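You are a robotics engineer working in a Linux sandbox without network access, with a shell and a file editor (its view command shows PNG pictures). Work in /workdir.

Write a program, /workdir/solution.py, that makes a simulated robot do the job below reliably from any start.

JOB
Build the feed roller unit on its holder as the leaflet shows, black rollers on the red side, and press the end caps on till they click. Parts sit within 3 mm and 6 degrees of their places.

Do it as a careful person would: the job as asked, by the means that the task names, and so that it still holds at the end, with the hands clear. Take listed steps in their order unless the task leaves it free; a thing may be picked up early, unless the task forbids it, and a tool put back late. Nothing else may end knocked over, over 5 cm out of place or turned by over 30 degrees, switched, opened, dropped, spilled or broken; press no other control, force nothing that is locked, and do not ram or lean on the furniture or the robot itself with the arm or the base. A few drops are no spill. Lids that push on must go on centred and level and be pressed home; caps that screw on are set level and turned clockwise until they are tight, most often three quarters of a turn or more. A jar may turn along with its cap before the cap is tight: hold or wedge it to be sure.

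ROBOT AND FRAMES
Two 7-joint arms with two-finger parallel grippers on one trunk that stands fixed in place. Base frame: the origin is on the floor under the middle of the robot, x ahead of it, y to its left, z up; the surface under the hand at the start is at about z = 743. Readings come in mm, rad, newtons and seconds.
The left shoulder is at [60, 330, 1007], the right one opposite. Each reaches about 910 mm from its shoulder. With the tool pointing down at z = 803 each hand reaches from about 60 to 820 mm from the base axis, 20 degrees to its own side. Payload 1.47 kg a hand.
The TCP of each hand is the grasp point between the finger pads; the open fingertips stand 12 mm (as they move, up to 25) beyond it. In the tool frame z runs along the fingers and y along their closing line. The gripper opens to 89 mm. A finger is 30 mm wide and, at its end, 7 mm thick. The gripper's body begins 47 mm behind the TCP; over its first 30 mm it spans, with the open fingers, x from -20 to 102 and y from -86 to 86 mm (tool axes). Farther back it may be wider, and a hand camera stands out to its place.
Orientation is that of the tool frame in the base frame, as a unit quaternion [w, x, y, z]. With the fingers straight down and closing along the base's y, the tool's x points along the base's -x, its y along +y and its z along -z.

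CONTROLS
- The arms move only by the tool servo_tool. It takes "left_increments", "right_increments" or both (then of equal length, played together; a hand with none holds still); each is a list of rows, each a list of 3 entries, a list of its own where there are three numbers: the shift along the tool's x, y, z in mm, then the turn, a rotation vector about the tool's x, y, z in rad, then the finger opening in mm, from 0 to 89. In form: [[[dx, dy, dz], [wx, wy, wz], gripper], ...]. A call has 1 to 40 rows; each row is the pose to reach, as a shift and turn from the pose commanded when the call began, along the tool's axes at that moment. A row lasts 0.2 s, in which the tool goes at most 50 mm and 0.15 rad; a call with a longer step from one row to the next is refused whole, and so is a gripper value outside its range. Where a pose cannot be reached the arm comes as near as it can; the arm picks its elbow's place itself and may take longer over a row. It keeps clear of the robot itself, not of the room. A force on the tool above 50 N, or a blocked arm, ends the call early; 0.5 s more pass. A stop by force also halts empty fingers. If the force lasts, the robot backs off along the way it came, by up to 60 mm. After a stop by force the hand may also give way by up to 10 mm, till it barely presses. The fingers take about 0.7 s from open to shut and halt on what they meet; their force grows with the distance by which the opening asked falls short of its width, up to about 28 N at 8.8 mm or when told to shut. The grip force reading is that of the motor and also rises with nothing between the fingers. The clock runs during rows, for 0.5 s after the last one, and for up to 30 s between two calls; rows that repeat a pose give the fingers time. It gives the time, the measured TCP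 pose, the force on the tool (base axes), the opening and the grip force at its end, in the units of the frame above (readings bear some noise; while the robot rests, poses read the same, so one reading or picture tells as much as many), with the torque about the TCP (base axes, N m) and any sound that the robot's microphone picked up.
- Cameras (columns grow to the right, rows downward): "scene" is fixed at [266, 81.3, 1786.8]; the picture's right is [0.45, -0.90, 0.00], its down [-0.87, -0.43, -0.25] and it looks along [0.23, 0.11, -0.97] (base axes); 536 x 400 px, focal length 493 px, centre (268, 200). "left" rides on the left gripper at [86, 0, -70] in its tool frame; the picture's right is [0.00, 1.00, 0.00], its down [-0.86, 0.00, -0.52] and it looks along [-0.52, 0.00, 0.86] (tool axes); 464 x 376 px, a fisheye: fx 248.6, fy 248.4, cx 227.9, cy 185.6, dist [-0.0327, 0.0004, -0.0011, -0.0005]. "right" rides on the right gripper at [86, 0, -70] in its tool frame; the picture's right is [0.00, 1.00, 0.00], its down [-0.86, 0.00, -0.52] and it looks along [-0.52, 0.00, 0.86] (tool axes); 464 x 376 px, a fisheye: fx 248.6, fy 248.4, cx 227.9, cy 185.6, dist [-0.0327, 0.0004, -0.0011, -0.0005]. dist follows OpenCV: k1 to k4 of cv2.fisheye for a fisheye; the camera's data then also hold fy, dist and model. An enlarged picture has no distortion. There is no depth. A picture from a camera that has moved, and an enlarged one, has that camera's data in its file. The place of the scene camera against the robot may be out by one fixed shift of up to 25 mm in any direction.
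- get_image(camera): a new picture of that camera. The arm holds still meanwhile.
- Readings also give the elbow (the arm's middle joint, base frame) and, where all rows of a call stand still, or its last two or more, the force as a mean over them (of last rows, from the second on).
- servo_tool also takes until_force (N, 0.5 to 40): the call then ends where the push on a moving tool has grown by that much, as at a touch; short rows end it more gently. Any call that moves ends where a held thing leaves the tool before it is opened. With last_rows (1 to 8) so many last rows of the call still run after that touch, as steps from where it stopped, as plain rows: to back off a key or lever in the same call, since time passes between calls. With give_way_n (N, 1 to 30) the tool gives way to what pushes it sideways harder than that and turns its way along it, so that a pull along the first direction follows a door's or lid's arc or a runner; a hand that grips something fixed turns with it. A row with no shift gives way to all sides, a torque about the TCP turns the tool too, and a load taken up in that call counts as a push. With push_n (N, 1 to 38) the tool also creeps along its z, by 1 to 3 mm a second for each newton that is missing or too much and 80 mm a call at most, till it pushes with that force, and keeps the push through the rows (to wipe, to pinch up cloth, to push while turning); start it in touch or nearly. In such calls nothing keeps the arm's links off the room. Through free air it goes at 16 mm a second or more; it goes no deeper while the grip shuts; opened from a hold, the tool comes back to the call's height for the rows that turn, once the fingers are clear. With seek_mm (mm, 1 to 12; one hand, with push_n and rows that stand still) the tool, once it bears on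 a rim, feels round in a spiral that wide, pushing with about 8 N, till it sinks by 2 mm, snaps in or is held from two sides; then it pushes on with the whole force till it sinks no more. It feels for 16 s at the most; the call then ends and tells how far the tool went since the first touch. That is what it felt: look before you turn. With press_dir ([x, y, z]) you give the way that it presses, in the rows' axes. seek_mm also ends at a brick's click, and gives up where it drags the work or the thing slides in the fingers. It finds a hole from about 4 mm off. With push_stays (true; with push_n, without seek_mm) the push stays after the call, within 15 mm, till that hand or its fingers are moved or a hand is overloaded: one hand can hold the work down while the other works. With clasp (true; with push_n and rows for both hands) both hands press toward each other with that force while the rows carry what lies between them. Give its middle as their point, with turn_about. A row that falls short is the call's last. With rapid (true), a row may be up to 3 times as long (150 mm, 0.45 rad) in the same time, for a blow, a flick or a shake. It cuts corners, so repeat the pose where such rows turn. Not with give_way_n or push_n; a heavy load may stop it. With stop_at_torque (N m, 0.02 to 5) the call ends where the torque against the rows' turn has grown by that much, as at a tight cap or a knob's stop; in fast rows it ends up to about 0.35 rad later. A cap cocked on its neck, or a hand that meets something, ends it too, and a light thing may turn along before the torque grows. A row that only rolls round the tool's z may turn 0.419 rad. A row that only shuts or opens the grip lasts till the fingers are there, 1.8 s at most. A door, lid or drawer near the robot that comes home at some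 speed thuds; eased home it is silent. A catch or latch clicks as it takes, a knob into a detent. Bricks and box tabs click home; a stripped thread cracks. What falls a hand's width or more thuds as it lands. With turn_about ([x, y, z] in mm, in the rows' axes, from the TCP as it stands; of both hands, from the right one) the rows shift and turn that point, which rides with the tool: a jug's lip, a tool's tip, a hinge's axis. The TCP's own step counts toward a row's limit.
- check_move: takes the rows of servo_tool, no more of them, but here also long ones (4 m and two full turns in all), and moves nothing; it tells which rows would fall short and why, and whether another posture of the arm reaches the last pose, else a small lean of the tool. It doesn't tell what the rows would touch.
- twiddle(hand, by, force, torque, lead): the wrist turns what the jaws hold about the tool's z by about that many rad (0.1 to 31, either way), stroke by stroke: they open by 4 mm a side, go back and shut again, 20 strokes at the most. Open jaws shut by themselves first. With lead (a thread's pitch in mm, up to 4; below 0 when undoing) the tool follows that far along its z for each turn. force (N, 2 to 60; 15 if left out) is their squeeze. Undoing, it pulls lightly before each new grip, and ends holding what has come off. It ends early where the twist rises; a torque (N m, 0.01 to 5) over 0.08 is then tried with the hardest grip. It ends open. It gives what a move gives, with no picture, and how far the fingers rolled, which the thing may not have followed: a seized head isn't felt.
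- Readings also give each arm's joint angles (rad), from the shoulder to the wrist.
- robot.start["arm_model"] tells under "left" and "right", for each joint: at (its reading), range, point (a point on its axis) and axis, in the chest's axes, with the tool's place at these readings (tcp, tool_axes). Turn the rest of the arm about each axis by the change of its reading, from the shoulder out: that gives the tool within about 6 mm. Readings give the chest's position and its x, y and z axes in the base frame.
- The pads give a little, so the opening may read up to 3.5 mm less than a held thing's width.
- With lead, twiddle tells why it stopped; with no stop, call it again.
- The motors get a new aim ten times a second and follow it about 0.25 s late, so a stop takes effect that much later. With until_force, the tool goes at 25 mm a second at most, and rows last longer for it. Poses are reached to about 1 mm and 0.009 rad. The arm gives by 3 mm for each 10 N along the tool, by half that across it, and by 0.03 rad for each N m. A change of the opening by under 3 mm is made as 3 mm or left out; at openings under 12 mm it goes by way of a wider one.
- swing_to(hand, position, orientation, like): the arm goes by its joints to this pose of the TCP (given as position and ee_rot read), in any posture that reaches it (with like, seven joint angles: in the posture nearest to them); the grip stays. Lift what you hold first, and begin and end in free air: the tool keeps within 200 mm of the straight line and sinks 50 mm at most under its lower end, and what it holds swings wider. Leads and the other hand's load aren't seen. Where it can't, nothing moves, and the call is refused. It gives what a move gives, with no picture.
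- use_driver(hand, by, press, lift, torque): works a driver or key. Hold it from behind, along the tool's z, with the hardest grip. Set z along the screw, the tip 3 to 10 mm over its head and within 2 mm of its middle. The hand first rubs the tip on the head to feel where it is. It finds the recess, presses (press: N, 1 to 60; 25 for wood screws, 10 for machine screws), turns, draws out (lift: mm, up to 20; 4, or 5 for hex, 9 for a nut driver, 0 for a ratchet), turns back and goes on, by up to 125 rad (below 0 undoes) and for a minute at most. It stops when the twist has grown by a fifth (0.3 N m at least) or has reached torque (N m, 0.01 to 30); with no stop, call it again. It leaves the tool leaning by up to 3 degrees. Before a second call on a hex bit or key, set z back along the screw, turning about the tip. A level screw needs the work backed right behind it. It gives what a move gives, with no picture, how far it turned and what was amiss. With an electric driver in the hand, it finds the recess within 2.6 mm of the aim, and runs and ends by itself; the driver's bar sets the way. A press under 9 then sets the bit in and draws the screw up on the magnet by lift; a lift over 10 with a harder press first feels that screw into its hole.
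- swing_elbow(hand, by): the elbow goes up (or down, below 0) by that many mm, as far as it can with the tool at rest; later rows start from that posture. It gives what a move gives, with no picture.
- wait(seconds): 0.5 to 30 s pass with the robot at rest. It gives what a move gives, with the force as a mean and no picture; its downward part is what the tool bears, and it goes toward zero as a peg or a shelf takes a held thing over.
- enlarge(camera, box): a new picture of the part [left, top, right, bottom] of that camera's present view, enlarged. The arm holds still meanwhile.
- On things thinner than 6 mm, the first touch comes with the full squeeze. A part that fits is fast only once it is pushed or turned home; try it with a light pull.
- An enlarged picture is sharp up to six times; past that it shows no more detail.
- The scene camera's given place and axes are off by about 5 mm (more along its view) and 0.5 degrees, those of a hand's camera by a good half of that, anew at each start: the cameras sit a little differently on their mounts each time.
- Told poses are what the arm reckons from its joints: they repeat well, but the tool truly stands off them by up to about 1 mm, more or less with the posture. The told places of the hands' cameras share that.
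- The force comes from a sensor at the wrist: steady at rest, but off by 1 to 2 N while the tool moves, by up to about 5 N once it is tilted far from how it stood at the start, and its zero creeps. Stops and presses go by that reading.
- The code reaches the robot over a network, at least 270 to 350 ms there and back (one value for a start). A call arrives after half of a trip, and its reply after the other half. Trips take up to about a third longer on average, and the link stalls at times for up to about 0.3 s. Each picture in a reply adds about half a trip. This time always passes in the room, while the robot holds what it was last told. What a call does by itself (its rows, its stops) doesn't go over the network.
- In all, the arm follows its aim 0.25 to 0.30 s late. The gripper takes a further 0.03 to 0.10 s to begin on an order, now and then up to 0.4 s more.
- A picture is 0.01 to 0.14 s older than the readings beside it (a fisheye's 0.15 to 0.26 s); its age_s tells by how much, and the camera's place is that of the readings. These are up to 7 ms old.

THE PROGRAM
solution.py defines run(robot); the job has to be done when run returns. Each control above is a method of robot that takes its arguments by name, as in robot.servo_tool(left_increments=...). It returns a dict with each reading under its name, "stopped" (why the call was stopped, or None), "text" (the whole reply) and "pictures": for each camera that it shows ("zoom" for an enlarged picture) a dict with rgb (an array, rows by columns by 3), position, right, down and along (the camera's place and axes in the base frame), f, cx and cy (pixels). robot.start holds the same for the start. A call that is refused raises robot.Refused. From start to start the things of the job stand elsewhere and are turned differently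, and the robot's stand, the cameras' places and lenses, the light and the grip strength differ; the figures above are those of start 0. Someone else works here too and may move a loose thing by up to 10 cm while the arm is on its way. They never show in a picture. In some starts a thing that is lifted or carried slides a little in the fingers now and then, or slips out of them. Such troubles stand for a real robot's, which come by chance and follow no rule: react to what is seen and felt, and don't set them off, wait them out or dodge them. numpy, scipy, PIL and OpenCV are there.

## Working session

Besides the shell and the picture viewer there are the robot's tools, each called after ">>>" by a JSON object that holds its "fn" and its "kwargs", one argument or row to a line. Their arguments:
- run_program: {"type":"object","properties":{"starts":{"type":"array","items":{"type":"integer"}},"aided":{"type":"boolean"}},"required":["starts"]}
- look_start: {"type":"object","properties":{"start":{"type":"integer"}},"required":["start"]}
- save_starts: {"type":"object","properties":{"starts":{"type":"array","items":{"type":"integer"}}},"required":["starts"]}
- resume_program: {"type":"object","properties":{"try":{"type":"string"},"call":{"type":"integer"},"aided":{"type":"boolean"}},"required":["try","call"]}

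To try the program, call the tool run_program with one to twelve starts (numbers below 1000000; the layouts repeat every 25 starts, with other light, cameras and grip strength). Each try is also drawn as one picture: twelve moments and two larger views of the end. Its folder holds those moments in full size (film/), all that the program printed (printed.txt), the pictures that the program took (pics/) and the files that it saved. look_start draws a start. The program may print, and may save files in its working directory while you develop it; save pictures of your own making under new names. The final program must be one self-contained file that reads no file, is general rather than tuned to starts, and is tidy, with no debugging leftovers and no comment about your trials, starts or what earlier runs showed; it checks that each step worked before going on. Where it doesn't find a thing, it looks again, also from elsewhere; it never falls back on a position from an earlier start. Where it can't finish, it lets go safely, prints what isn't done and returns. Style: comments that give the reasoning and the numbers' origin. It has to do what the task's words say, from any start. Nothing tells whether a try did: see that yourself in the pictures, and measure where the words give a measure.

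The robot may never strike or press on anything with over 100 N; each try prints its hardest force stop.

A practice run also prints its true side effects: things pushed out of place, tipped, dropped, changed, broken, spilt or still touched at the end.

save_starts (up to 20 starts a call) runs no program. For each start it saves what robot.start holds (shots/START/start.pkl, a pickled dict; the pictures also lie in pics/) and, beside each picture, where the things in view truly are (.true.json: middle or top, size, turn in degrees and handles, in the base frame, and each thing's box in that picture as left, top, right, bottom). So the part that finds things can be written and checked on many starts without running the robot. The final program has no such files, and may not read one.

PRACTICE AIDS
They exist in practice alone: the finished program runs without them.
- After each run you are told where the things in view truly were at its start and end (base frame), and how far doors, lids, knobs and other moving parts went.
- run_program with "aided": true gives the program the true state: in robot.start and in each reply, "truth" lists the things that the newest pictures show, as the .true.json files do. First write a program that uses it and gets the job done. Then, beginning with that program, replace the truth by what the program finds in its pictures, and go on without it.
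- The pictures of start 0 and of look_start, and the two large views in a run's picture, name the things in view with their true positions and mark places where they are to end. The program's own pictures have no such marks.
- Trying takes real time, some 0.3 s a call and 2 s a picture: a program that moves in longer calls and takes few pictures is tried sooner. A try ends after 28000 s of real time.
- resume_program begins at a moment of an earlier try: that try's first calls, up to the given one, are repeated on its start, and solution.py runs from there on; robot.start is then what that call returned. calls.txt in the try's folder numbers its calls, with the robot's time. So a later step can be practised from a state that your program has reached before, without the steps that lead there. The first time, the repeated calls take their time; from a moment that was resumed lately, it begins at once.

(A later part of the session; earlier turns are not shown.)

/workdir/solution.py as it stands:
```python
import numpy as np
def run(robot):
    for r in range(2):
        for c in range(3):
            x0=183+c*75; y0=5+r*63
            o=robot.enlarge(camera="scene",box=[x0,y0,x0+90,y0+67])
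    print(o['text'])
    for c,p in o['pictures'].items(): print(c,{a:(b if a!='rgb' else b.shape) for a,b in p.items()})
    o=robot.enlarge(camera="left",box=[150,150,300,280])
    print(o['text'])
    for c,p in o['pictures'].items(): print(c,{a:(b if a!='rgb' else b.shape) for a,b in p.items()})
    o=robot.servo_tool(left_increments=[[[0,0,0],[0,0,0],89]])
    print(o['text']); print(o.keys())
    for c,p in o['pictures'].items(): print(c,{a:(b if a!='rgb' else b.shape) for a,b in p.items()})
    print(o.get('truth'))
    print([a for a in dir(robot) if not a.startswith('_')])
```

View /workdir/tmp/leaf.png

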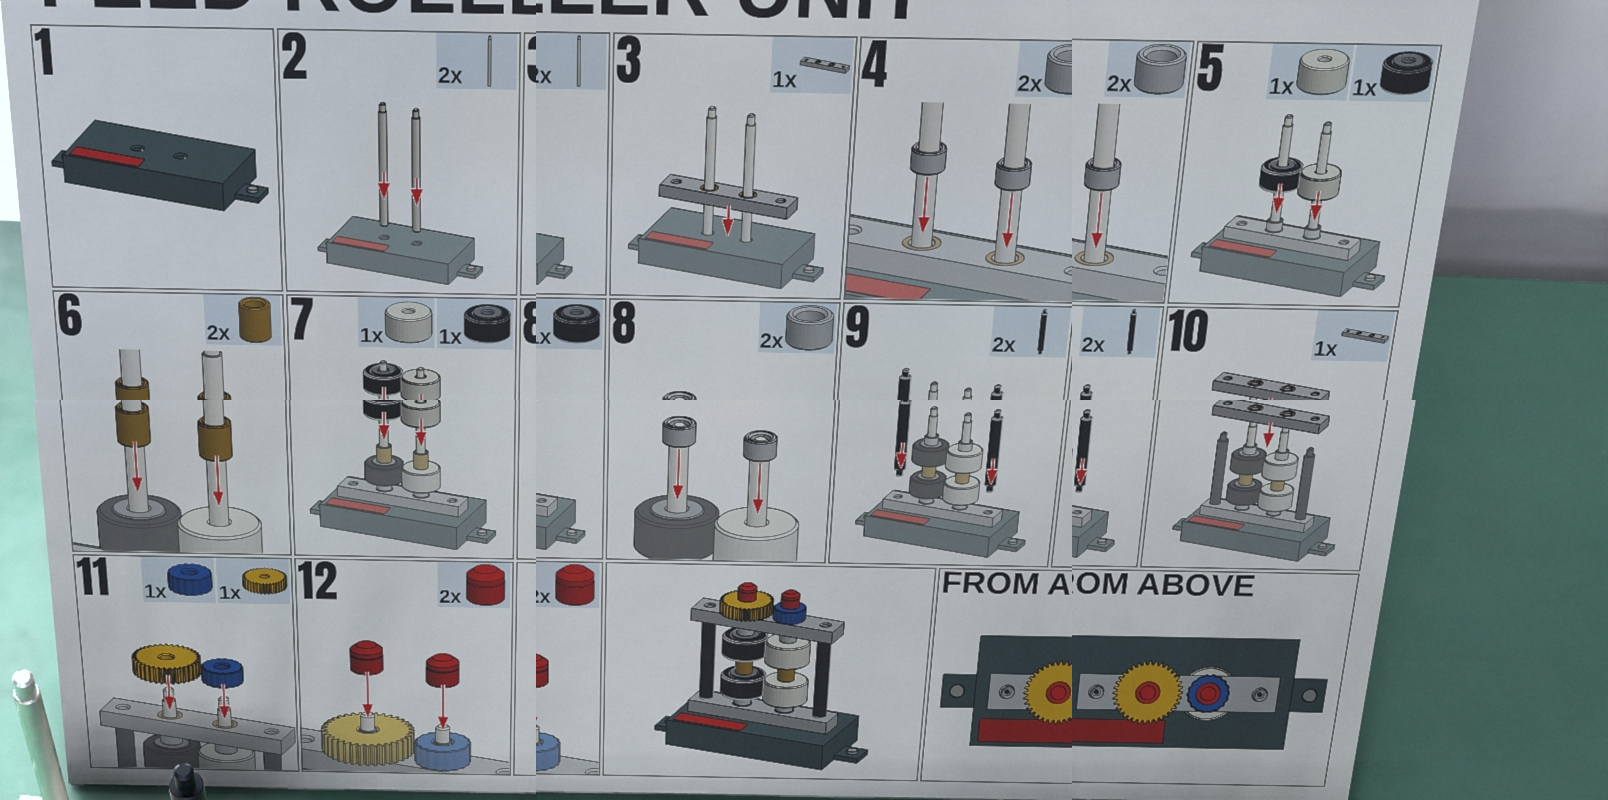

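```bash
cd /workdir
mkdir -p dev && cat > dev/lib0.py <<'EOF'
import numpy as np, cv2, time, pickle
from scipy.spatial.transform import Rotation as Rot
def qmat(q): return Rot.from_quat([q[1],q[2],q[3],q[0]]).as_matrix()
def down(yaw,lean=0.0):
    return Rot.from_rotvec([0,0,yaw]).as_matrix()@np.diag([-1.,1,-1])@Rot.from_rotvec([0,lean,0]).as_matrix()
def project(p,P):
    d=np.atleast_2d(P)-p['position']
    x,y,z=d@p['right'],d@p['down'],d@p['along']
    if p.get('model')=='fisheye':
        r=np.hypot(x,y)+1e-9; t=np.arctan2(r,z); k=p['dist']
        td=t*(1+k[0]*t**2+k[1]*t**4+k[2]*t**6+k[3]*t**8)
        return np.stack([p['cx']+p['f']*td*x/r,p['cy']+p['fy']*td*y/r],-1)
    return np.stack([p['cx']+p['f']*x/z,p['cy']+p['f']*y/z],-1)
class Bot:
    def __init__(s,robot):
        s.r=robot; s.o=robot.start; s.grip={h:min(89,s.o[h+'_width']) for h in('left','right')}; s.log=[]
    def pose(s,h): return np.array(s.o[h+'_position']),qmat(s.o[h+'_ee_rot'])
    def move(s,h,p=None,R=None,grip=None,step=40,hold=0,**kw):
        p0,R0=s.pose(h)
        if p is None:p=p0
        if R is None:R=R0
        if grip is not None:s.grip[h]=grip
        d=R0.T@(np.array(p)-p0); w=Rot.from_matrix(R0.T@R).as_rotvec()
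        n=int(max(1,np.ceil(np.linalg.norm(d)/step),np.ceil(np.linalg.norm(w)/0.13)))
        rows=[[list(d*(i+1)/n),list(w*(i+1)/n),s.grip[h]] for i in range(n)]
        rows+=[rows[-1]]*hold
        t=time.time()
        s.o=s.r.servo_tool(**{h+'_increments':rows},**kw)
        p1,R1=s.pose(h)
        print('move',h,np.round(p,1),'err',np.round(p1-p,1),np.round(Rot.from_matrix(R.T@R1).as_rotvec(),3),'F',s.o[h+'_force'],'w',s.o[h+'_width'],s.o[h+'_gripper_force'],'stop',s.o['stopped'],'clock',s.o['clock'],'real %.1f'%(time.time()-t),'rows',len(rows))
        extra=[k for k in s.o if not k.startswith(('left','right','chest')) and k not in('stopped','text','clock','pictures','truth')]
        if extra: print('   ',{k:s.o[k] for k in extra})
        return s.o
    def cam(s,h):
        p,R=s.pose(h)
        return dict(position=p+R@[86,0,-70],right=R@[0,1,0],down=R@[-0.8564,0,-0.5163],along=R@[-0.5163,0,0.8564],f=248.6,fy=248.4,cx=227.9,cy=185.6,dist=[-0.0327,0.0004,-0.0011,-0.0005],model='fisheye')
    def zoom(s,h,P,size,tag=''):
        c=s.cam(h); u=project(c,np.array(P,float))[0]
        half=max(39,248*size/2/np.linalg.norm(P-c['position']))
        t=time.time()
        o=s.r.enlarge(camera=h,box=[int(u[0]-half),int(u[1]-half),int(u[0]+half),int(u[1]+half)])
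        z=o['pictures']['zoom']
        print('zoom',tag,o['text'],z['f'],z['cx'],z['cy'],z['rgb'].shape,z['along'],'real %.1f'%(time.time()-t))
        s.log.append(dict(tag=tag,hand=h,pic=z,pose=s.pose(h),q=s.o[h+'_joint angles'],w=s.o[h+'_width']))
        return z
    def image(s,h,tag=''):
        o=s.r.get_image(camera=h); z=o['pictures'][h]
        s.log.append(dict(tag=tag,hand=h,pic=z,pose=s.pose(h) if h!='scene' else None))
        return z
    def save(s): pickle.dump(s.log,open('log.pkl','wb'))
EOF
python3 - <<'EOF'
import pickle,numpy as np
s=pickle.load(open('/workdir/shots/0/start.pkl','rb'))
p=s['pictures']['scene']
for u,v,z in [(311,195,770),(329,201,770),(167,240,750),(380,216,752)]:
    d=p['right']*(u-p['cx'])/p['f']+p['down']*(v-p['cy'])/p['f']+p['along']
    print(p['position']+d*(z-p['position'][2])/d[2])
EOF
cat > dev/p1.py <<'EOF'
def run(robot):
    b=Bot(robot)
    b.move('left',[400,450,1050])
    H=np.array([565,75,770.])
    b.move('right',[520,75,900],down(0))
    b.image('right','over'); b.zoom('right',H,170,'holder'); b.zoom('right',H,60,'holes')
    b.move('right',[565,75,950],down(-0.8))
    b.zoom('right',H,60,'holes')
    b.move('right',[565,75,950],down(-1.57))
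    b.zoom('right',H,60,'holes')
    b.move('right',[565,75,850],down(-1.57))
    b.zoom('right',H,60,'holes'); b.image('right','over2')
    print(b.o['text'])
    b.move('right',[565,75,950],down(-1.57))
    b.move('right',[565,75,950],down(-3.0))
    b.zoom('right',H,60,'holes')
    b.move('right',[540,-100,950],down(0))
    b.move('right',[590,-100,900],down(0))
    b.image('right','rack')
    b.zoom('right',[650,-100,790],140,'rack')
    b.zoom('right',[650,-76,850],30,'pillartop')
    b.zoom('right',[650,-76,778],30,'pillarfoot')
    b.zoom('right',[649,-124,778],30,'shaftfoot')
    b.move('right',[590,-100,960],down(0))
    b.move('right',[649,-124,945],down(0))
    b.zoom('right',[649,-124,898],30,'shafttop')
    b.move('right',[503,-21,945],down(0))
    b.move('right',[503,-21,820],down(0))
    b.zoom('right',[503,-21,754],60,'white')
    b.move('right',[553,-116,820],down(0))
    b.zoom('right',[553,-116,748],30,'steel'); b.image('right','low')
    b.move('right',[439,-100,820],down(0))
    b.image('right','low2')
    b.move('right',[400,-300,1000],down(0))
    b.move('left',[379,410,820],down(0))
    b.zoom('left',[379,410,754],60,'black'); b.image('left','low3')
    b.move('left',[439,304,820],down(0))
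    b.zoom('left',[449,304,752],30,'brass')
    b.move('left',[439,179,820],down(0))
    b.zoom('left',[439,179,749],60,'yellow')
    b.move('left',[330,158,820],down(0))
    b.zoom('left',[330,158,749],150,'plate')
    b.zoom('left',[324,195,749],60,'plate2')
    b.move('left',[330,345,820],down(0))
    b.zoom('left',[330,345,749],50,'cap')
    b.save()
EOF
cat dev/lib0.py dev/p1.py > solution.py
```

```text
[555.37771953 122.59045021 770.        ]
[560.47610794  82.60066066 770.        ]
[334.54920467 355.60321944 750.        ]
[584.27088375 -29.55338265 752.        ]
```

>>> {"fn": "run_program", "kwargs": {
  "starts": [0],
  "aided": true
}}

```text
start 0: the program ran to its end; ended at 60 s after 46 calls; force stops 0; side effects: none; picture: runs/004_start0/film.png
truly, at the start (base frame, mm): roller shaft middle [529.0, 275.0, 829.0], turned -95.0 degrees; black pillar middle [525.0, 227.0, 805.0], turned -95.0 degrees; bearing plate middle [330.0, 158.0, 749.0], turned -80.0 degrees; short steel spacer middle [542.0, 385.0, 748.0], turned 103.0 degrees; black rubber roller middle [379.0, 410.0, 754.0], turned -98.0 degrees; short steel spacer middle [675.0, 40.0, 748.0], turned 62.0 degrees; black rubber roller middle [623.0, 311.0, 754.0], turned 162.0 degrees; long brass spacer middle [449.0, 304.0, 752.0], turned 10.0 degrees; yellow drive gear middle [439.0, 179.0, 749.0], turned 46.0 degrees; roller shaft middle [649.0, -124.0, 829.0], turned -90.0 degrees; black pillar middle [650.0, -76.0, 805.0], turned -90.0 degrees; bearing plate middle [642.0, 189.0, 749.0], turned 133.0 degrees; short steel spacer middle [717.0, 75.0, 748.0], turned 19.0 degrees; white pinch roller middle [503.0, -21.0, 754.0], turned -53.0 degrees; short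 steel spacer middle [553.0, -116.0, 748.0], turned -70.0 degrees; white pinch roller middle [670.0, -200.0, 754.0], turned -123.0 degrees
truly, at the end (base frame, mm): roller shaft middle [529.0, 275.0, 829.0], turned -95.0 degrees; black pillar middle [525.0, 227.0, 805.0], turned -95.0 degrees; bearing plate middle [330.0, 158.0, 749.0], turned -80.0 degrees; short steel spacer middle [542.0, 385.0, 748.0], turned 103.0 degrees; black rubber roller middle [370.0, 354.0, 754.0], turned -90.0 degrees; short steel spacer middle [675.0, 40.0, 748.0], turned 62.0 degrees; black rubber roller middle [623.0, 311.0, 754.0], turned 162.0 degrees; long brass spacer middle [449.0, 304.0, 752.0], turned 10.0 degrees; yellow drive gear middle [439.0, 179.0, 749.0], turned 46.0 degrees; roller shaft middle [649.0, -124.0, 829.0], turned -90.0 degrees; black pillar middle [650.0, -76.0, 805.0], turned -90.0 degrees; bearing plate middle [642.0, 189.0, 749.0], turned 133.0 degrees; short steel spacer middle [717.0, 75.0, 748.0], turned 19.0 degrees; white pinch roller middle [503.0, -21.0, 754.0], turned -53.0 degrees; short steel spacer middle [553.0, -116.0, 748.0], turned -70.0 degrees; white pinch roller middle [670.0, -200.0, 754.0], turned -123.0 degrees
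eal 0.9 rows 2
zoom shafttop 5.76 times; it has an f, cx and cy of its own 1432.8 243.5 97.2 (464, 464, 3) [ 0.514  -0.0018 -0.8579] real 0.6
move right [503 -21 945] err [-0.8 -1.1  0.2] [-0.002 -0.004  0.   ] F [0.0, -0.2, 0.4] w 88.7 0.0 stop None clock 36.5 real 1.2 rows 5
move right [503 -21 820] err [0.5 0.4 0. ] [-0.002  0.     0.   ] F [-0.1, 0.2, 0.1] w 88.7 0.1 stop None clock 38.2 real 1.0 rows 4
zoom white 4.85 times; it has an f, cx and cy of its own 1205.1 239.0 211.9 (464, 464, 3) [ 0.5162  0.0024 -0.8564] real 0.9
move right [ 553 -116  820] err [-0.4  0.5  0.2] [-0.002 -0.002  0.   ] F [-0.4, 0.1, -0.1] w 88.7 0.0 stop None clock 41.0 real 1.4 rows 3
zoom steel 5.82 times; it has an f, cx and cy of its own 1447.3 243.2 229.4 (464, 464, 3) [ 0.5164  0.0024 -0.8563] real 0.7
move right [ 439 -100  820] err [ 0.8 -0.9  0. ] [0.    0.004 0.   ] F [-0.1, 0.1, 0.0] w 88.7 0.1 stop None clock 44.3 real 1.3 rows 3
move right [ 400 -300 1000] err [0.3 0.5 0.5] [-0.002  0.002  0.   ] F [0.4, 0.2, 0.1] w 88.7 0.0 stop None clock 47.2 real 1.5 rows 7
move left [379 410 820] err [ 0.2 -0.6 -0.2] [0.    0.002 0.   ] F [-0.1, -0.2, -0.3] w 88.7 0.2 stop None clock 49.3 real 1.3 rows 6
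zoom black 4.85 times; it has an f, cx and cy of its own 1205.1 228.9 206.7 (464, 464, 3) [ 5.159e-01  6.000e-04 -8.567e-01] real 0.6
move left [439 304 820] err [0.6 0.8 0.2] [-0.004  0.002 -0.002] F [-0.1, 0.0, 0.2] w 88.7 0.0 stop None clock 52.0 real 1.0 rows 4
zoom brass 5.78 times; it has an f, cx and cy of its own 1437.6 243.5 139.2 (464, 464, 3) [ 0.5161  0.001  -0.8565] real 0.6
move left [439 179 820] err [-0.3 -1.   0.3] [0.002 0.    0.   ] F [0.4, -0.2, 0.3] w 88.7 0.2 stop None clock 54.2 real 1.0 rows 4
zoom yellow 5.03 times; it has an f, cx and cy of its own 1250.8 226.1 227.0 (464, 464, 3) [ 0.5176 -0.0043 -0.8556] real 0.6
move left [330 158 820] err [-0.7  1.3 -0.1] [ 0.006 -0.006  0.   ] F [-0.2, -0.2, 0.0] w 88.7 0.1 stop None clock 56.1 real 1.0 rows 3
zoom plate 1.73 times; it has an f, cx and cy of its own 430.8 235.2 229.6 (464, 464, 3) [ 0.5179 -0.0044 -0.8554] real 0.7
zoom plate2 4.73 times; it has an f, cx and cy of its own 1176.9 -43.6 266.5 (464, 464, 3) [ 0.5175 -0.0043 -0.8557] real 0.7
move left [330 345 820] err [ 1.7 -1.   1.4] [-0.002  0.002  0.002] F [-0.2, -0.4, 0.3] w 88.7 0.1 stop None clock 59.8 real 1.6 rows 5
zoom cap 5.83 times; it has an f, cx and cy of its own 1449.8 225.1 247.9 (464, 464, 3) [ 0.5137  0.0009 -0.858 ] real 0.6
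```

```bash
cd /workdir; ls runs/004_start0; head -42 runs/004_start0/printed.txt | cut -c1-200; cat > dev/mont.py <<'EOF'
import cv2,numpy as np
def mont(ims,path,cols=4,size=None,labels=None):
    out=[]
    H=size or max(i.shape[0] for i in ims); W=size or max(i.shape[1] for i in ims)
    for k,i in enumerate(ims):
        if i.ndim==2: i=np.dstack([i]*3)
        i=np.ascontiguousarray(i[:,:,::-1]).astype(np.uint8)
        if size:
            s=size/max(i.shape[:2]); i=cv2.resize(i,None,fx=s,fy=s,interpolation=cv2.INTER_AREA if s<1 else cv2.INTER_CUBIC)[:size,:size]
        c=np.zeros((H,W,3),np.uint8); c[:i.shape[0],:i.shape[1]]=i
        if labels: cv2.putText(c,str(labels[k]),(3,15),0,0.5,(0,255,255),1,cv2.LINE_AA)
        out.append(c)
    while len(out)%cols: out.append(out[0]*0)
    cv2.imwrite(path,np.vstack([np.hstack(out[i:i+cols]) for i in range(0,len(out),cols)]))
EOF
python3 -c "
import sys; sys.path.insert(0,'dev')
from mont import *
import pickle
L=pickle.load(open('runs/004_start0/log.pkl','rb'))
mont([l['pic']['rgb'] for l in L[:12]],'tmp/a.png',labels=[l['tag'] for l in L[:12]])
mont([l['pic']['rgb'] for l in L[12:]],'tmp/b.png',labels=[l['tag'] for l in L[12:]])
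"
```

```text
calls.txt
film
film.png
log.pkl
pics
printed.txt
solution.py
move left [ 400  450 1050] err [0.6 0.7 0. ] [0.002 0.    0.   ] F [0.2, -0.1, 0.3] w 88.7 0.0 stop None clock 1.7 real 0.9 rows 5
move right [520  75 900] err [ 0.1 -0.9  0.7] [-0.002  0.     0.002] F [-0.1, 0.3, 0.0] w 88.7 0.2 stop None clock 4.6 real 1.4 rows 6
zoom holder 2.36 times; it has an f, cx and cy of its own 587.3 231.6 207.5 (464, 464, 3) [ 5.163e-01  8.000e-04 -8.564e-01] real 0.7
zoom holes 5.81 times; it has an f, cx and cy of its own 1444.9 231.4 180.9 (464, 464, 3) [ 5.163e-01  8.000e-04 -8.564e-01] real 0.7
move right [565  75 950] err [-0.2  1.5 -0.9] [ 0.    -0.004 -0.005] F [0.0, 0.2, -0.3] w 88.7 0.1 stop None clock 9.2 real 1.8 rows 7
zoom holes 5.52 times; it has an f, cx and cy of its own 1373.1 237.0 538.9 (464, 464, 3) [ 0.363  -0.3721 -0.8542] real 0.6
move right [565  75 950] err [-0.2 -0.1  0.1] [ 0.004 -0.001  0.002] F [-0.1, 0.0, -0.1] w 88.7 0.1 stop None clock 11.8 real 1.3 rows 6
zoom holes 5.52 times; it has an f, cx and cy of its own 1373.1 231.4 544.8 (464, 464, 3) [-0.0055 -0.5182 -0.8552] real 0.7
move right [565  75 850] err [ 0.6  0.  -0.1] [-0.001  0.001  0.004] F [0.1, 0.0, -0.5] w 88.7 0.0 stop None clock 13.9 real 0.9 rows 3
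zoom holes 5.25 times; it has an f, cx and cy of its own 1306.1 242.4 262.6 (464, 464, 3) [-8.00e-04 -5.17e-01 -8.56e-01] real 0.8
clock: 13.9
left_position: [400.4, 450.1, 1050.0]
left_ee_rot: [0.0, 0.0, 1.0, 0.0]
left_force: [-0.2, -0.1, -0.2]
left_ft_torque: [0.02, -0.02, -0.01]
left_width: 88.7
left_gripper_force: 0.1
left_joint angles: [1.0, -0.853, -0.908, 2.147, -0.637, 1.6, -2.862]
left_elbow: [-13.0, 520.1, 1224.1]
right_position: [565.6, 75.0, 849.9]
right_ee_rot: [0.0, 0.708, 0.706, 0.001]
right_force: [0.1, 0.0, -0.5]
right_ft_torque: [0.01, 0.02, 0.0]
right_width: 88.7
right_gripper_force: 0.0
right_joint angles: [0.752, 0.726, -0.108, 1.346, 0.08, 1.073, -0.935]
right_elbow: [234.0, -174.9, 1192.0]
right joints allow a turn about the tool's z of: [4.363, -2.443]
chest position: [-0.1, 0.0, 1007.1]
chest axes: [[1.0, 0.0, 0.0], [0.0, 1.0, 0.0], [0.0, 0.0, 1.0]]
move right [565  75 950] err [-0.4  0.1  0.9] [-0.001  0.001 -0.005] F [-0.2, -0.1, 0.2] w 88.7 0.0 stop None clock 16.6 real 1.1 rows 3
move right [565  75 950] err [ 0.1  0.  -1.4] [ 0.004  0.    -0.001] F [0.1, 0.0, -0.4] w 88.7 0.0 stop None clock 19.9 real 1.9 rows 12
zoom holes 5.53 times; it has an f, cx and cy of its own 1375.3 231.0 539.0 (464, 464, 3) [-0.5129 -0.0708 -0.8555] real 0.8
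move right [ 540 -100  950] err [-1.  -0.3  1.1] [ 0.006  0.002 -0.002] F [-0.1, 0.7, -0.3] w 88.7 0.0 stop None clock 26.0 real 3.1 rows 24
move right [ 590 -100  900] err [0.8 0.  1.8] [ 0.    -0.004  0.002] F [0.3, 0.1, 0.2] w 88.7 0.1 stop None clock 28.1 real 1.3 rows 2
zoom rack 2.80 times; it has an f, cx and cy of its own 694.9 233.1 128.3 (464, 464, 3) [ 0.5179 -0.0011 -0.8555] real 0.7
zoom pillartop 4.96 times; it has an f, cx and cy of its own 1232.8 56.2 -207.8 (464, 464, 3) [ 0.518  -0.0011 -0.8554] real 0.6
zoom pillarfoot 5.69 times; it has an f, cx and cy of its own 1413.9 86.7 90.9 (464, 464, 3) [ 0.518  -0.0011 -0.8554] real 0.8
zoom shaftfoot 5.69 times; it has an f, cx and cy of its own 1413.9 381.9 90.9 (464, 464, 3) [ 0.518  -0.0011 -0.8554] real 0.7
move right [ 590 -100  960] err [ 0.3 -0.1 -1.4] [0.002 0.002 0.002] F [-0.2, 0.3, 0.1] w 88.7 0.1 stop None clock 32.9 real 1.2 rows 2
move right [ 649 -124  945] err [ 0.   0.8 -0.4] [0.    0.004 0.002] F [-0.1, 0.1, 0.0] w 88.7 0.0 stop None clock 34.1 real 0.9 rows 2
zoom shafttop 5.76 times; it has an f, cx and cy of its own 1432.8 243.5 97.2 (464, 464, 3) [ 0.514  -0.0018 -0.8579] real 0.6
```

View /workdir/tmp/a.png

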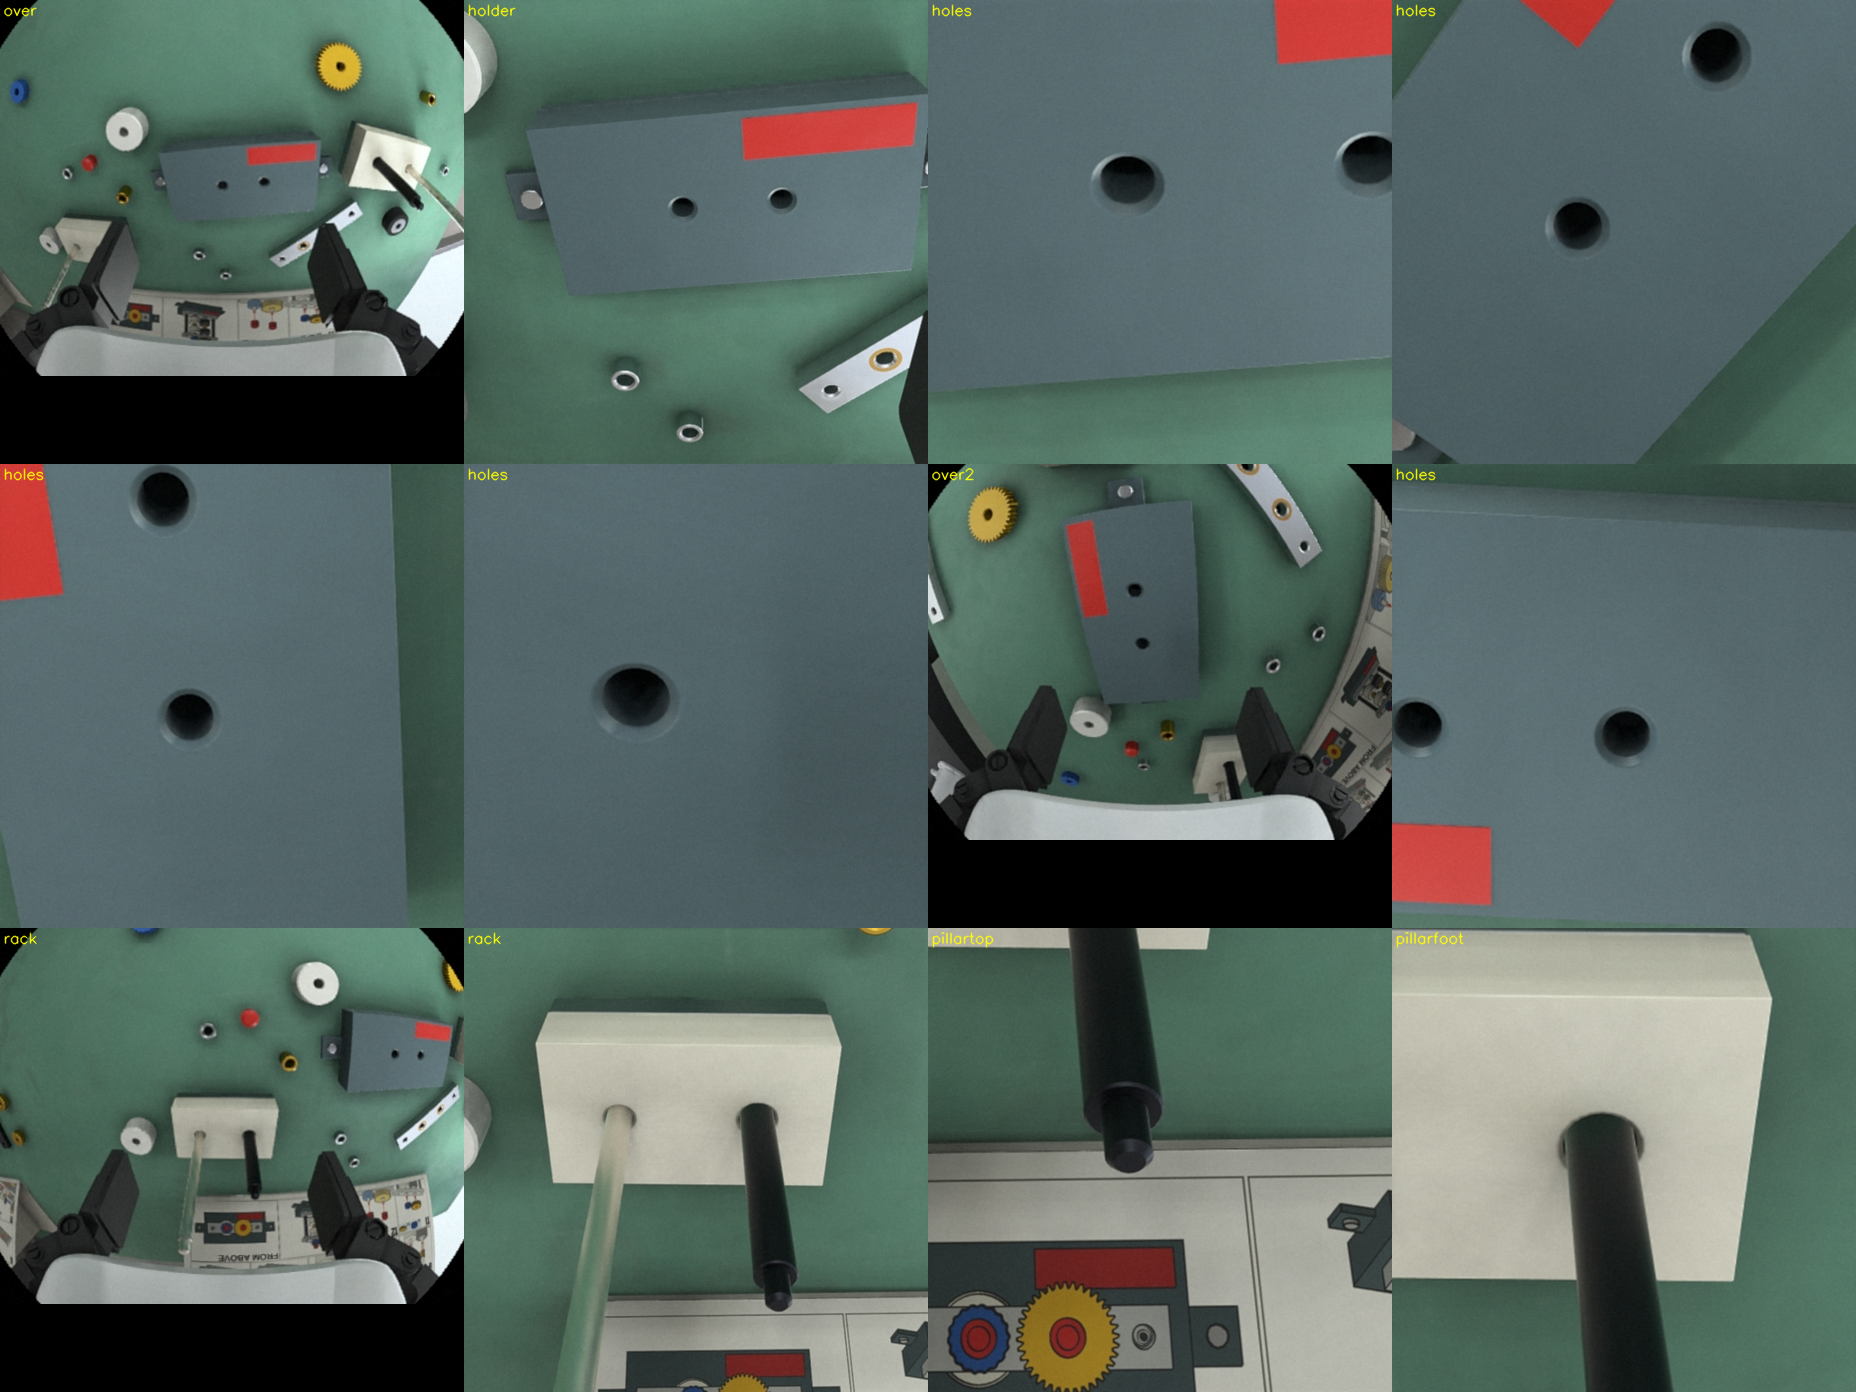

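View /workdir/tmp/b.png

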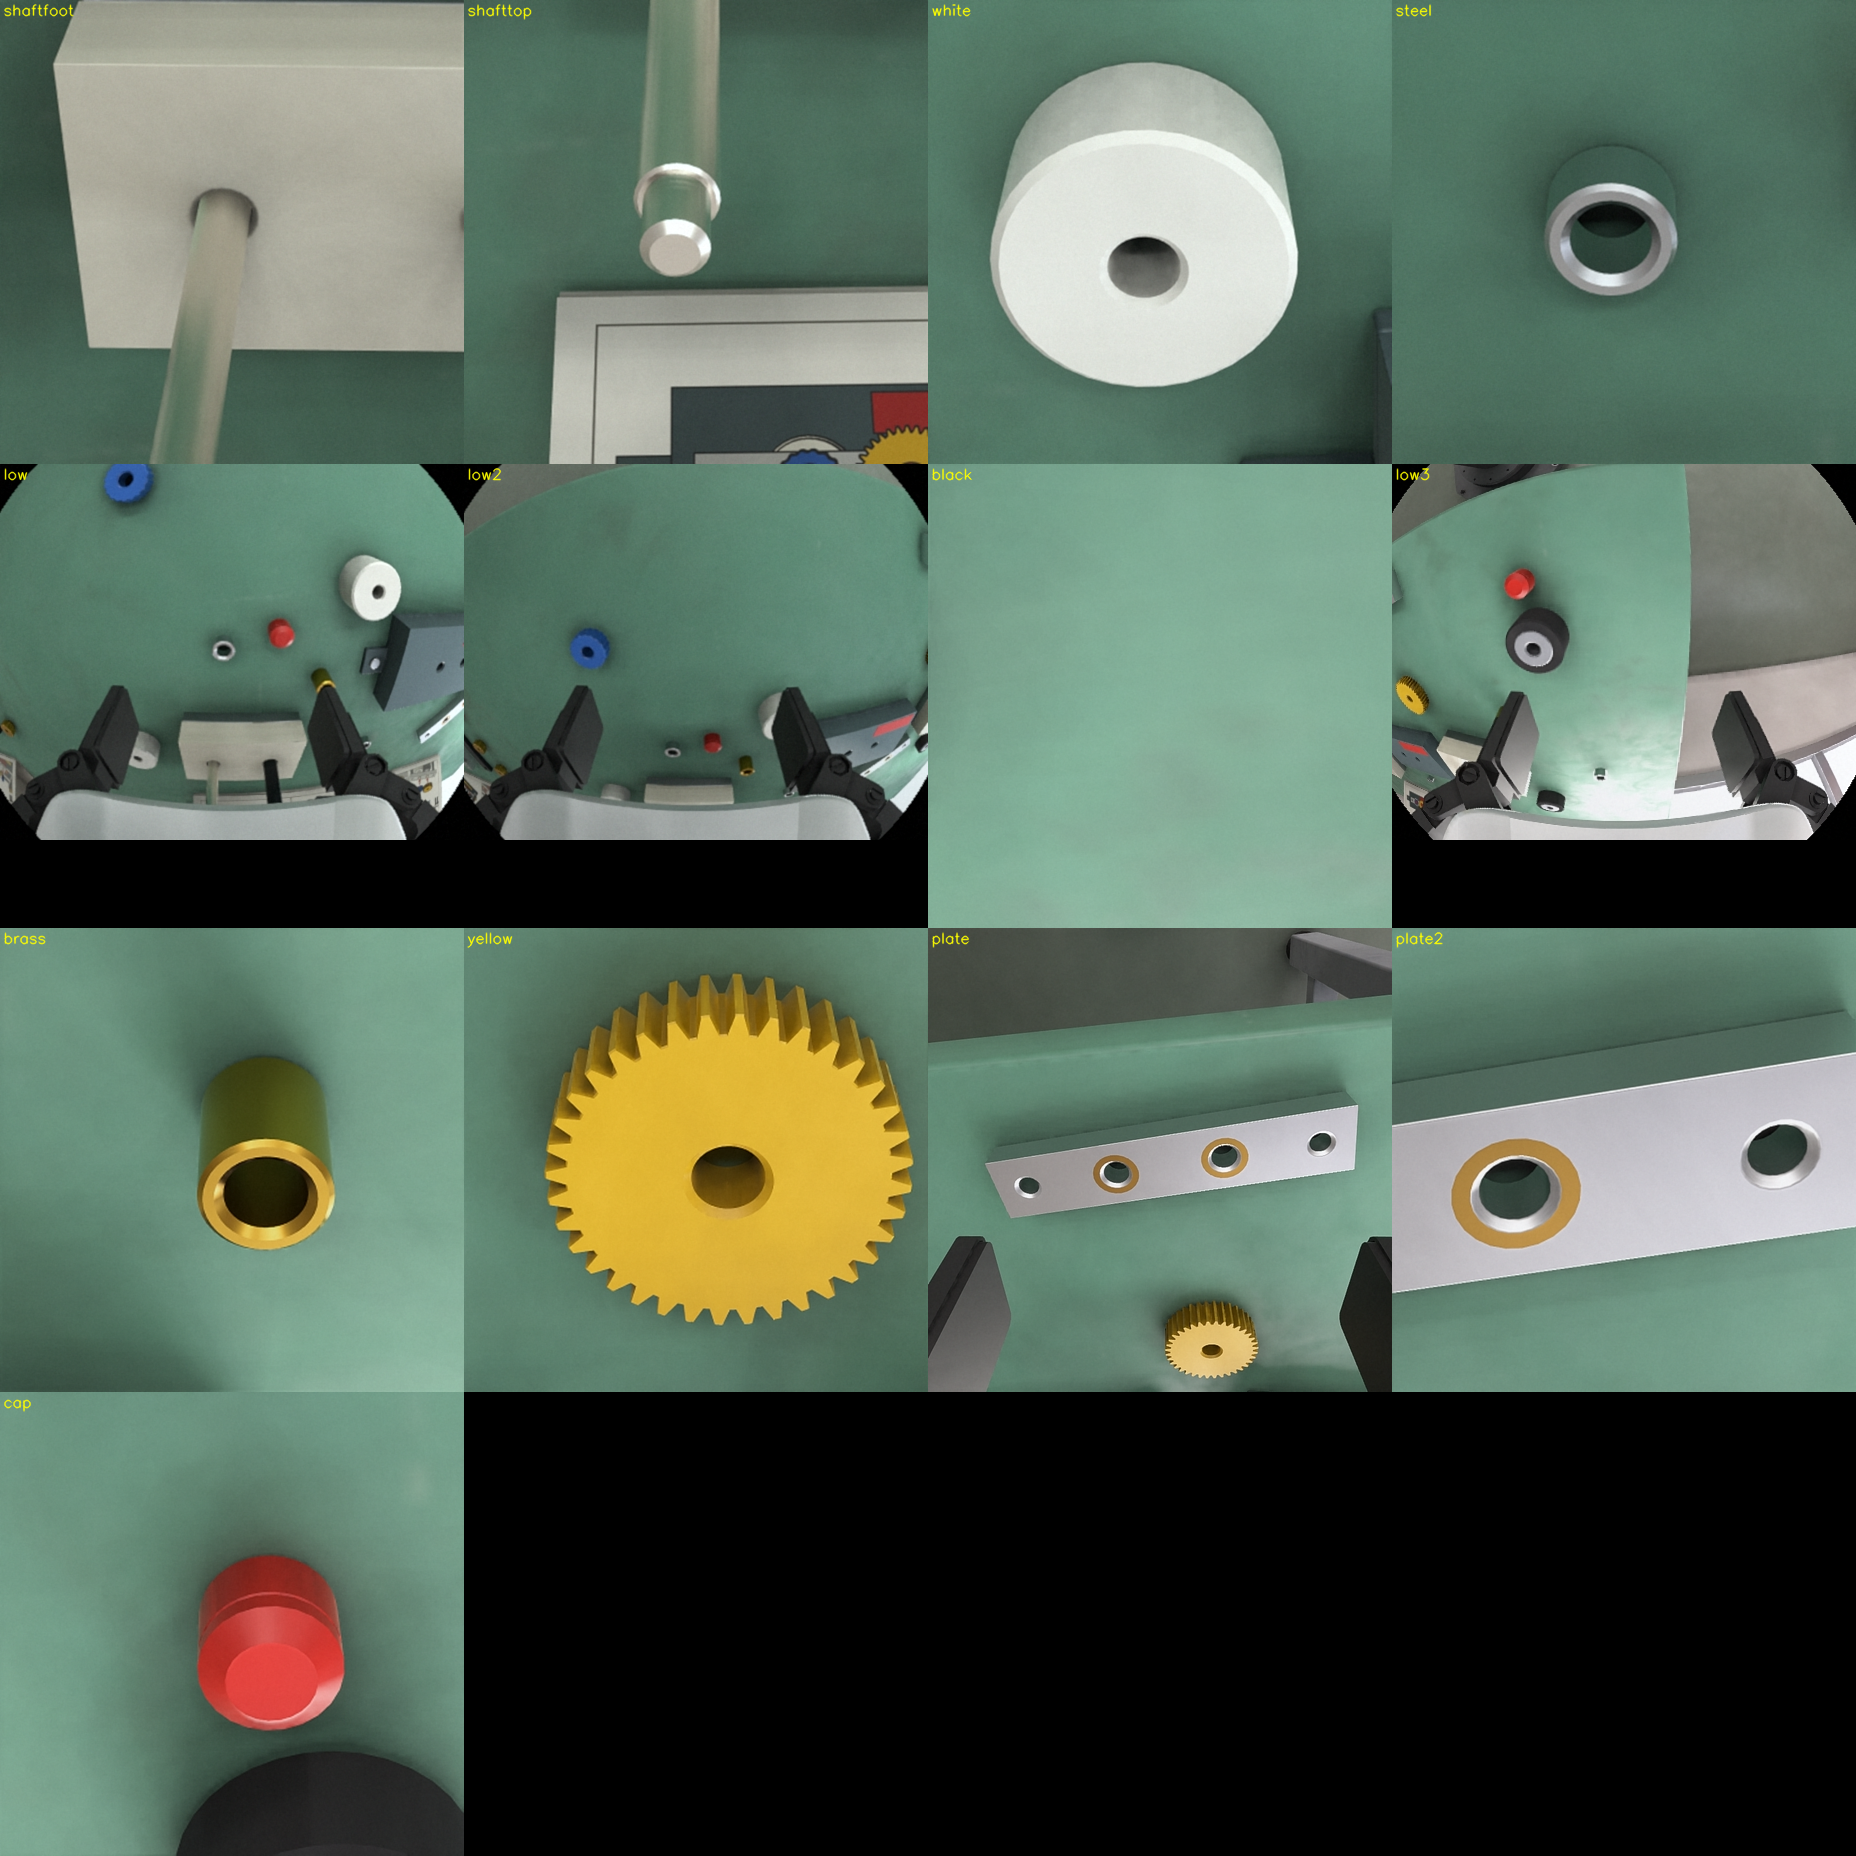

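```bash
cd /workdir && cat >> dev/lib0.py <<'EOF'
def ray(p,uv):
    uv=np.atleast_2d(uv).astype(float)
    x=(uv[:,0]-p['cx'])/p['f']; y=(uv[:,1]-p['cy'])/p.get('fy',p['f'])
    if p.get('model')=='fisheye':
        td=np.hypot(x,y)+1e-12; t=td.copy(); k=p['dist']
        for _ in range(6): t=td/(1+k[0]*t**2+k[1]*t**4+k[2]*t**6+k[3]*t**8)
        x,y,z=x/td*np.sin(t),y/td*np.sin(t),np.cos(t)
    else: z=np.ones_like(x)
    d=np.outer(x,p['right'])+np.outer(y,p['down'])+np.outer(z,p['along'])
    return d/np.linalg.norm(d,axis=1,keepdims=True)
def onplane(p,uv,z):
    d=ray(p,uv); return p['position']+d*((z-p['position'][2])/d[:,2:3])
EOF
python3 - <<'EOF'
import sys; sys.path.insert(0,'/workdir/dev')
from lib0 import *
import json
for i in range(25):
    s=pickle.load(open(f'/workdir/shots/{i}/start.pkl','rb'))
    T=json.load(open(f'/workdir/shots/{i}/pics/000_scene.true.json'))['things']
    tz=T[2]['foot_top_z'][0]
    out=[]
    for c,p in s['pictures'].items():
        im=p['rgb'].astype(float)
        m=((im[...,0]>1.6*im[...,1])&(im[...,0]>1.4*im[...,2])&(im[...,0]>60)).astype(np.uint8)
        cs,_=cv2.findContours(m,cv2.RETR_EXTERNAL,cv2.CHAIN_APPROX_NONE)
        for k in cs:
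            if len(k)<12: continue
            P=onplane(p,k[:,0],tz+28)
            (cx,cy),(a,b),ang=cv2.minAreaRect(P[:,:2].astype(np.float32))
            if a<b: a,b,ang=b,a,ang+90
            if 45<a<90 and 8<b<30: out.append((c[0],round(cx),round(cy),round(a),round(b),round(ang)))
    print(i,tz,out)
print([(t['name'],t['centre']) for t in json.load(open(f'/workdir/shots/17/pics/000_scene.true.json'))['things']])
EOF
```

```text
0 743.0 [('s', 526, 138, 64, 18, 96), ('r', 522, 121, 63, 17, 95), ('l', 516, 130, 65, 19, 95)]
1 741.0 [('s', 541, 119, 64, 18, 99), ('r', 537, 98, 62, 18, 99), ('l', 544, 96, 66, 18, 98)]
2 734.0 [('s', 647, -60, 64, 17, 86), ('r', 652, -54, 59, 11, 85), ('l', 648, -51, 63, 19, 86)]
3 741.0 [('s', 556, 129, 65, 18, 100), ('r', 559, 131, 64, 19, 100), ('l', 560, 131, 65, 18, 99)]
4 735.0 [('s', 640, -163, 61, 15, 75), ('r', 641, -147, 63, 19, 75)]
5 741.0 [('s', 486, -696, 72, 15, 11), ('s', 601, -55, 64, 19, 86), ('r', 599, -66, 64, 16, 87), ('l', 591, -65, 62, 20, 85)]
6 733.0 [('s', 583, 158, 63, 18, 103), ('r', 588, 171, 62, 17, 103), ('l', 586, 170, 63, 19, 103)]
7 741.0 [('s', 607, 112, 65, 19, 99), ('r', 610, 94, 62, 18, 100), ('l', 607, 99, 66, 19, 98)]
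8 739.0 [('s', 552, -110, 65, 18, 79), ('r', 562, -120, 64, 18, 79), ('l', 558, -119, 65, 19, 79)]
9 749.0 [('s', 526, -56, 65, 18, 85), ('r', 533, -50, 64, 18, 85), ('l', 533, -45, 64, 18, 85)]
10 733.0 [('s', 599, -15, 64, 18, 85), ('r', 601, -8, 64, 18, 85), ('r', 494, -629, 79, 28, 152), ('l', 604, 0, 63, 19, 85)]
11 745.0 [('s', 648, -117, 64, 18, 75), ('r', 633, -106, 59, 13, 75), ('l', 630, -110, 51, 18, 74)]
12 733.0 [('s', 585, 37, 64, 18, 94), ('r', 599, 32, 64, 18, 94), ('r', 610, -623, 57, 23, 142), ('l', 589, 34, 64, 18, 92)]
13 742.0 [('s', 558, -64, 64, 18, 88), ('r', 540, -64, 64, 16, 90), ('l', 539, -59, 63, 18, 88)]
14 747.0 [('s', 541, 32, 63, 18, 91), ('r', 553, 30, 66, 17, 90), ('l', 552, 39, 65, 18, 96)]
15 746.0 [('s', 651, -11, 65, 18, 88), ('r', 640, -5, 58, 12, 88), ('l', 636, -4, 64, 20, 89)]
16 742.0 [('s', 537, -69, 64, 19, 82), ('r', 541, -65, 66, 19, 82), ('r', 394, -691, 72, 22, 163), ('l', 540, -70, 65, 19, 82)]
17 741.0 [('s', 603, 58, 61, 15, 104), ('r', 602, 100, 63, 17, 104), ('l', 601, 103, 63, 18, 103)]
18 748.0 [('s', 581, 36, 58, 15, 105), ('r', 582, 55, 63, 16, 104), ('l', 592, 47, 68, 20, 105)]
19 742.0 [('s', 605, -241, 61, 15, 79), ('s', 1045, -235, 70, 9, 24), ('s', 1615, -108, 55, 19, 36), ('r', 625, -241, 64, 19, 79), ('l', 622, -228, 64, 20, 79)]
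20 746.0 [('s', 579, 3, 64, 18, 94), ('r', 578, -3, 65, 19, 94), ('l', 579, -1, 65, 19, 91)]
21 734.0 [('s', 451, 126, 65, 18, 93), ('s', 258, -18, 48, 12, 103), ('s', 700, -49, 45, 13, 124), ('s', 435, -359, 71, 12, 107), ('r', 449, 97, 67, 19, 93), ('l', 446, 93, 65, 18, 93)]
22 734.0 [('s', 589, -22, 59, 16, 84), ('r', 593, 16, 63, 17, 85), ('l', 595, 19, 65, 19, 84)]
23 740.0 [('s', 574, 82, 51, 17, 101), ('r', 583, 87, 62, 17, 101), ('l', 582, 95, 64, 18, 101)]
24 734.0 [('s', 647, 24, 63, 18, 96), ('r', 656, 30, 62, 16, 95), ('l', 654, 31, 65, 19, 96)]
[('roller shaft', [668.0, 292.0, 827.0]), ('black pillar', [688.0, 249.0, 803.0]), ('bearing plate', [461.0, 187.0, 747.0]), ('short steel spacer', [387.0, 157.0, 746.0]), ('black rubber roller', [687.0, 150.0, 752.0]), ('short steel spacer', [499.0, 291.0, 746.0]), ('black rubber roller', [601.0, 242.0, 752.0]), ('long brass spacer', [531.0, 230.0, 750.0]), ('yellow drive gear', [517.0, 368.0, 747.0]), ('roller shaft', [771.0, -126.0, 827.0]), ('black pillar', [760.0, -79.0, 803.0]), ('bearing plate', [524.0, -283.0, 747.0]), ('short steel spacer', [744.0, -268.0, 746.0]), ('white pinch roller', [610.0, -232.0, 752.0]), ('short steel spacer', [558.0, 103.0, 746.0]), ('white pinch roller', [641.0, -118.0, 752.0])]
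```

```bash
cd /workdir && cat > dev/p2.py <<'EOF'
def szoom(b,P,size,tag):
    c=b.r.start['pictures']['scene']; u=project(c,np.array(P,float))[0]
    half=max(34,c['f']*size/2/np.linalg.norm(P-c['position']))
    z=b.r.enlarge(camera='scene',box=[float(u[0]-half*1.34),float(u[1]-half),float(u[0]+half*1.34),float(u[1]+half)])['pictures']['zoom']
    b.log.append(dict(tag=tag,hand='scene',pic=z,pose=b.pose('right'),w=b.o['right_width']))
def run(robot):
    b=Bot(robot)
    b.move('left',[350,450,1050])
    P=np.array([500,-350,900.])
    b.move('right',[500,-350,1000],down(-0.22))
    b.move('right',P,down(-0.22),hold=2)
    szoom(b,P+[-20,0,90],300,'side')
    b.move('right',P,down(-0.22-np.pi/2),hold=2)
    szoom(b,P+[0,0,90],300,'front')
    for g in (89,56,39,26,15,0):
        b.move('right',grip=g,hold=3)
        szoom(b,P+[0,0,25],130,'g%d'%g)
        b.zoom('right',P+[0,0,-10],90,'g%d'%g)
    b.move('right',[500,-350,1000],grip=89)
    H=np.array([636,72,769.])
    for h,sg in (('right',-1),('left',1)):
        y0=np.radians(14)+sg*np.pi/2
        b.move(h,H+[0,0,220],down(y0))
        for dy,lean,dist in [(0,0,170),(0,0,260),(-1,0,200),(1,0,200),(2,0,200),(3.1,0,200),(1.5,0.35,220),(0,0.35,200),(0,-0.3,260),(0,0,170)]:
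            R=down(y0+sg*dy,lean)
            p=H-R@(np.array([86,0,-70])+dist*np.array([-0.42,0,0.907]))
            b.move(h,p,R,hold=3)
            b.zoom(h,H,150,'cal')
        R=down(y0)
        for dz in (0,0):
            b.move(h,H+[25,6,35],R,grip=0,hold=3)
            b.move(h,H+[25,6,10],R,step=1.5,until_force=3)
            print(b.o['text'])
            b.move(h,hold=3)
        b.move(h,H+[0,0,230],grip=89)
        b.move(h,[350,sg*450,1050],down(sg*0.5))
    b.save()
EOF
cat dev/lib0.py dev/p2.py > solution.py
```

```text
(no output)
```

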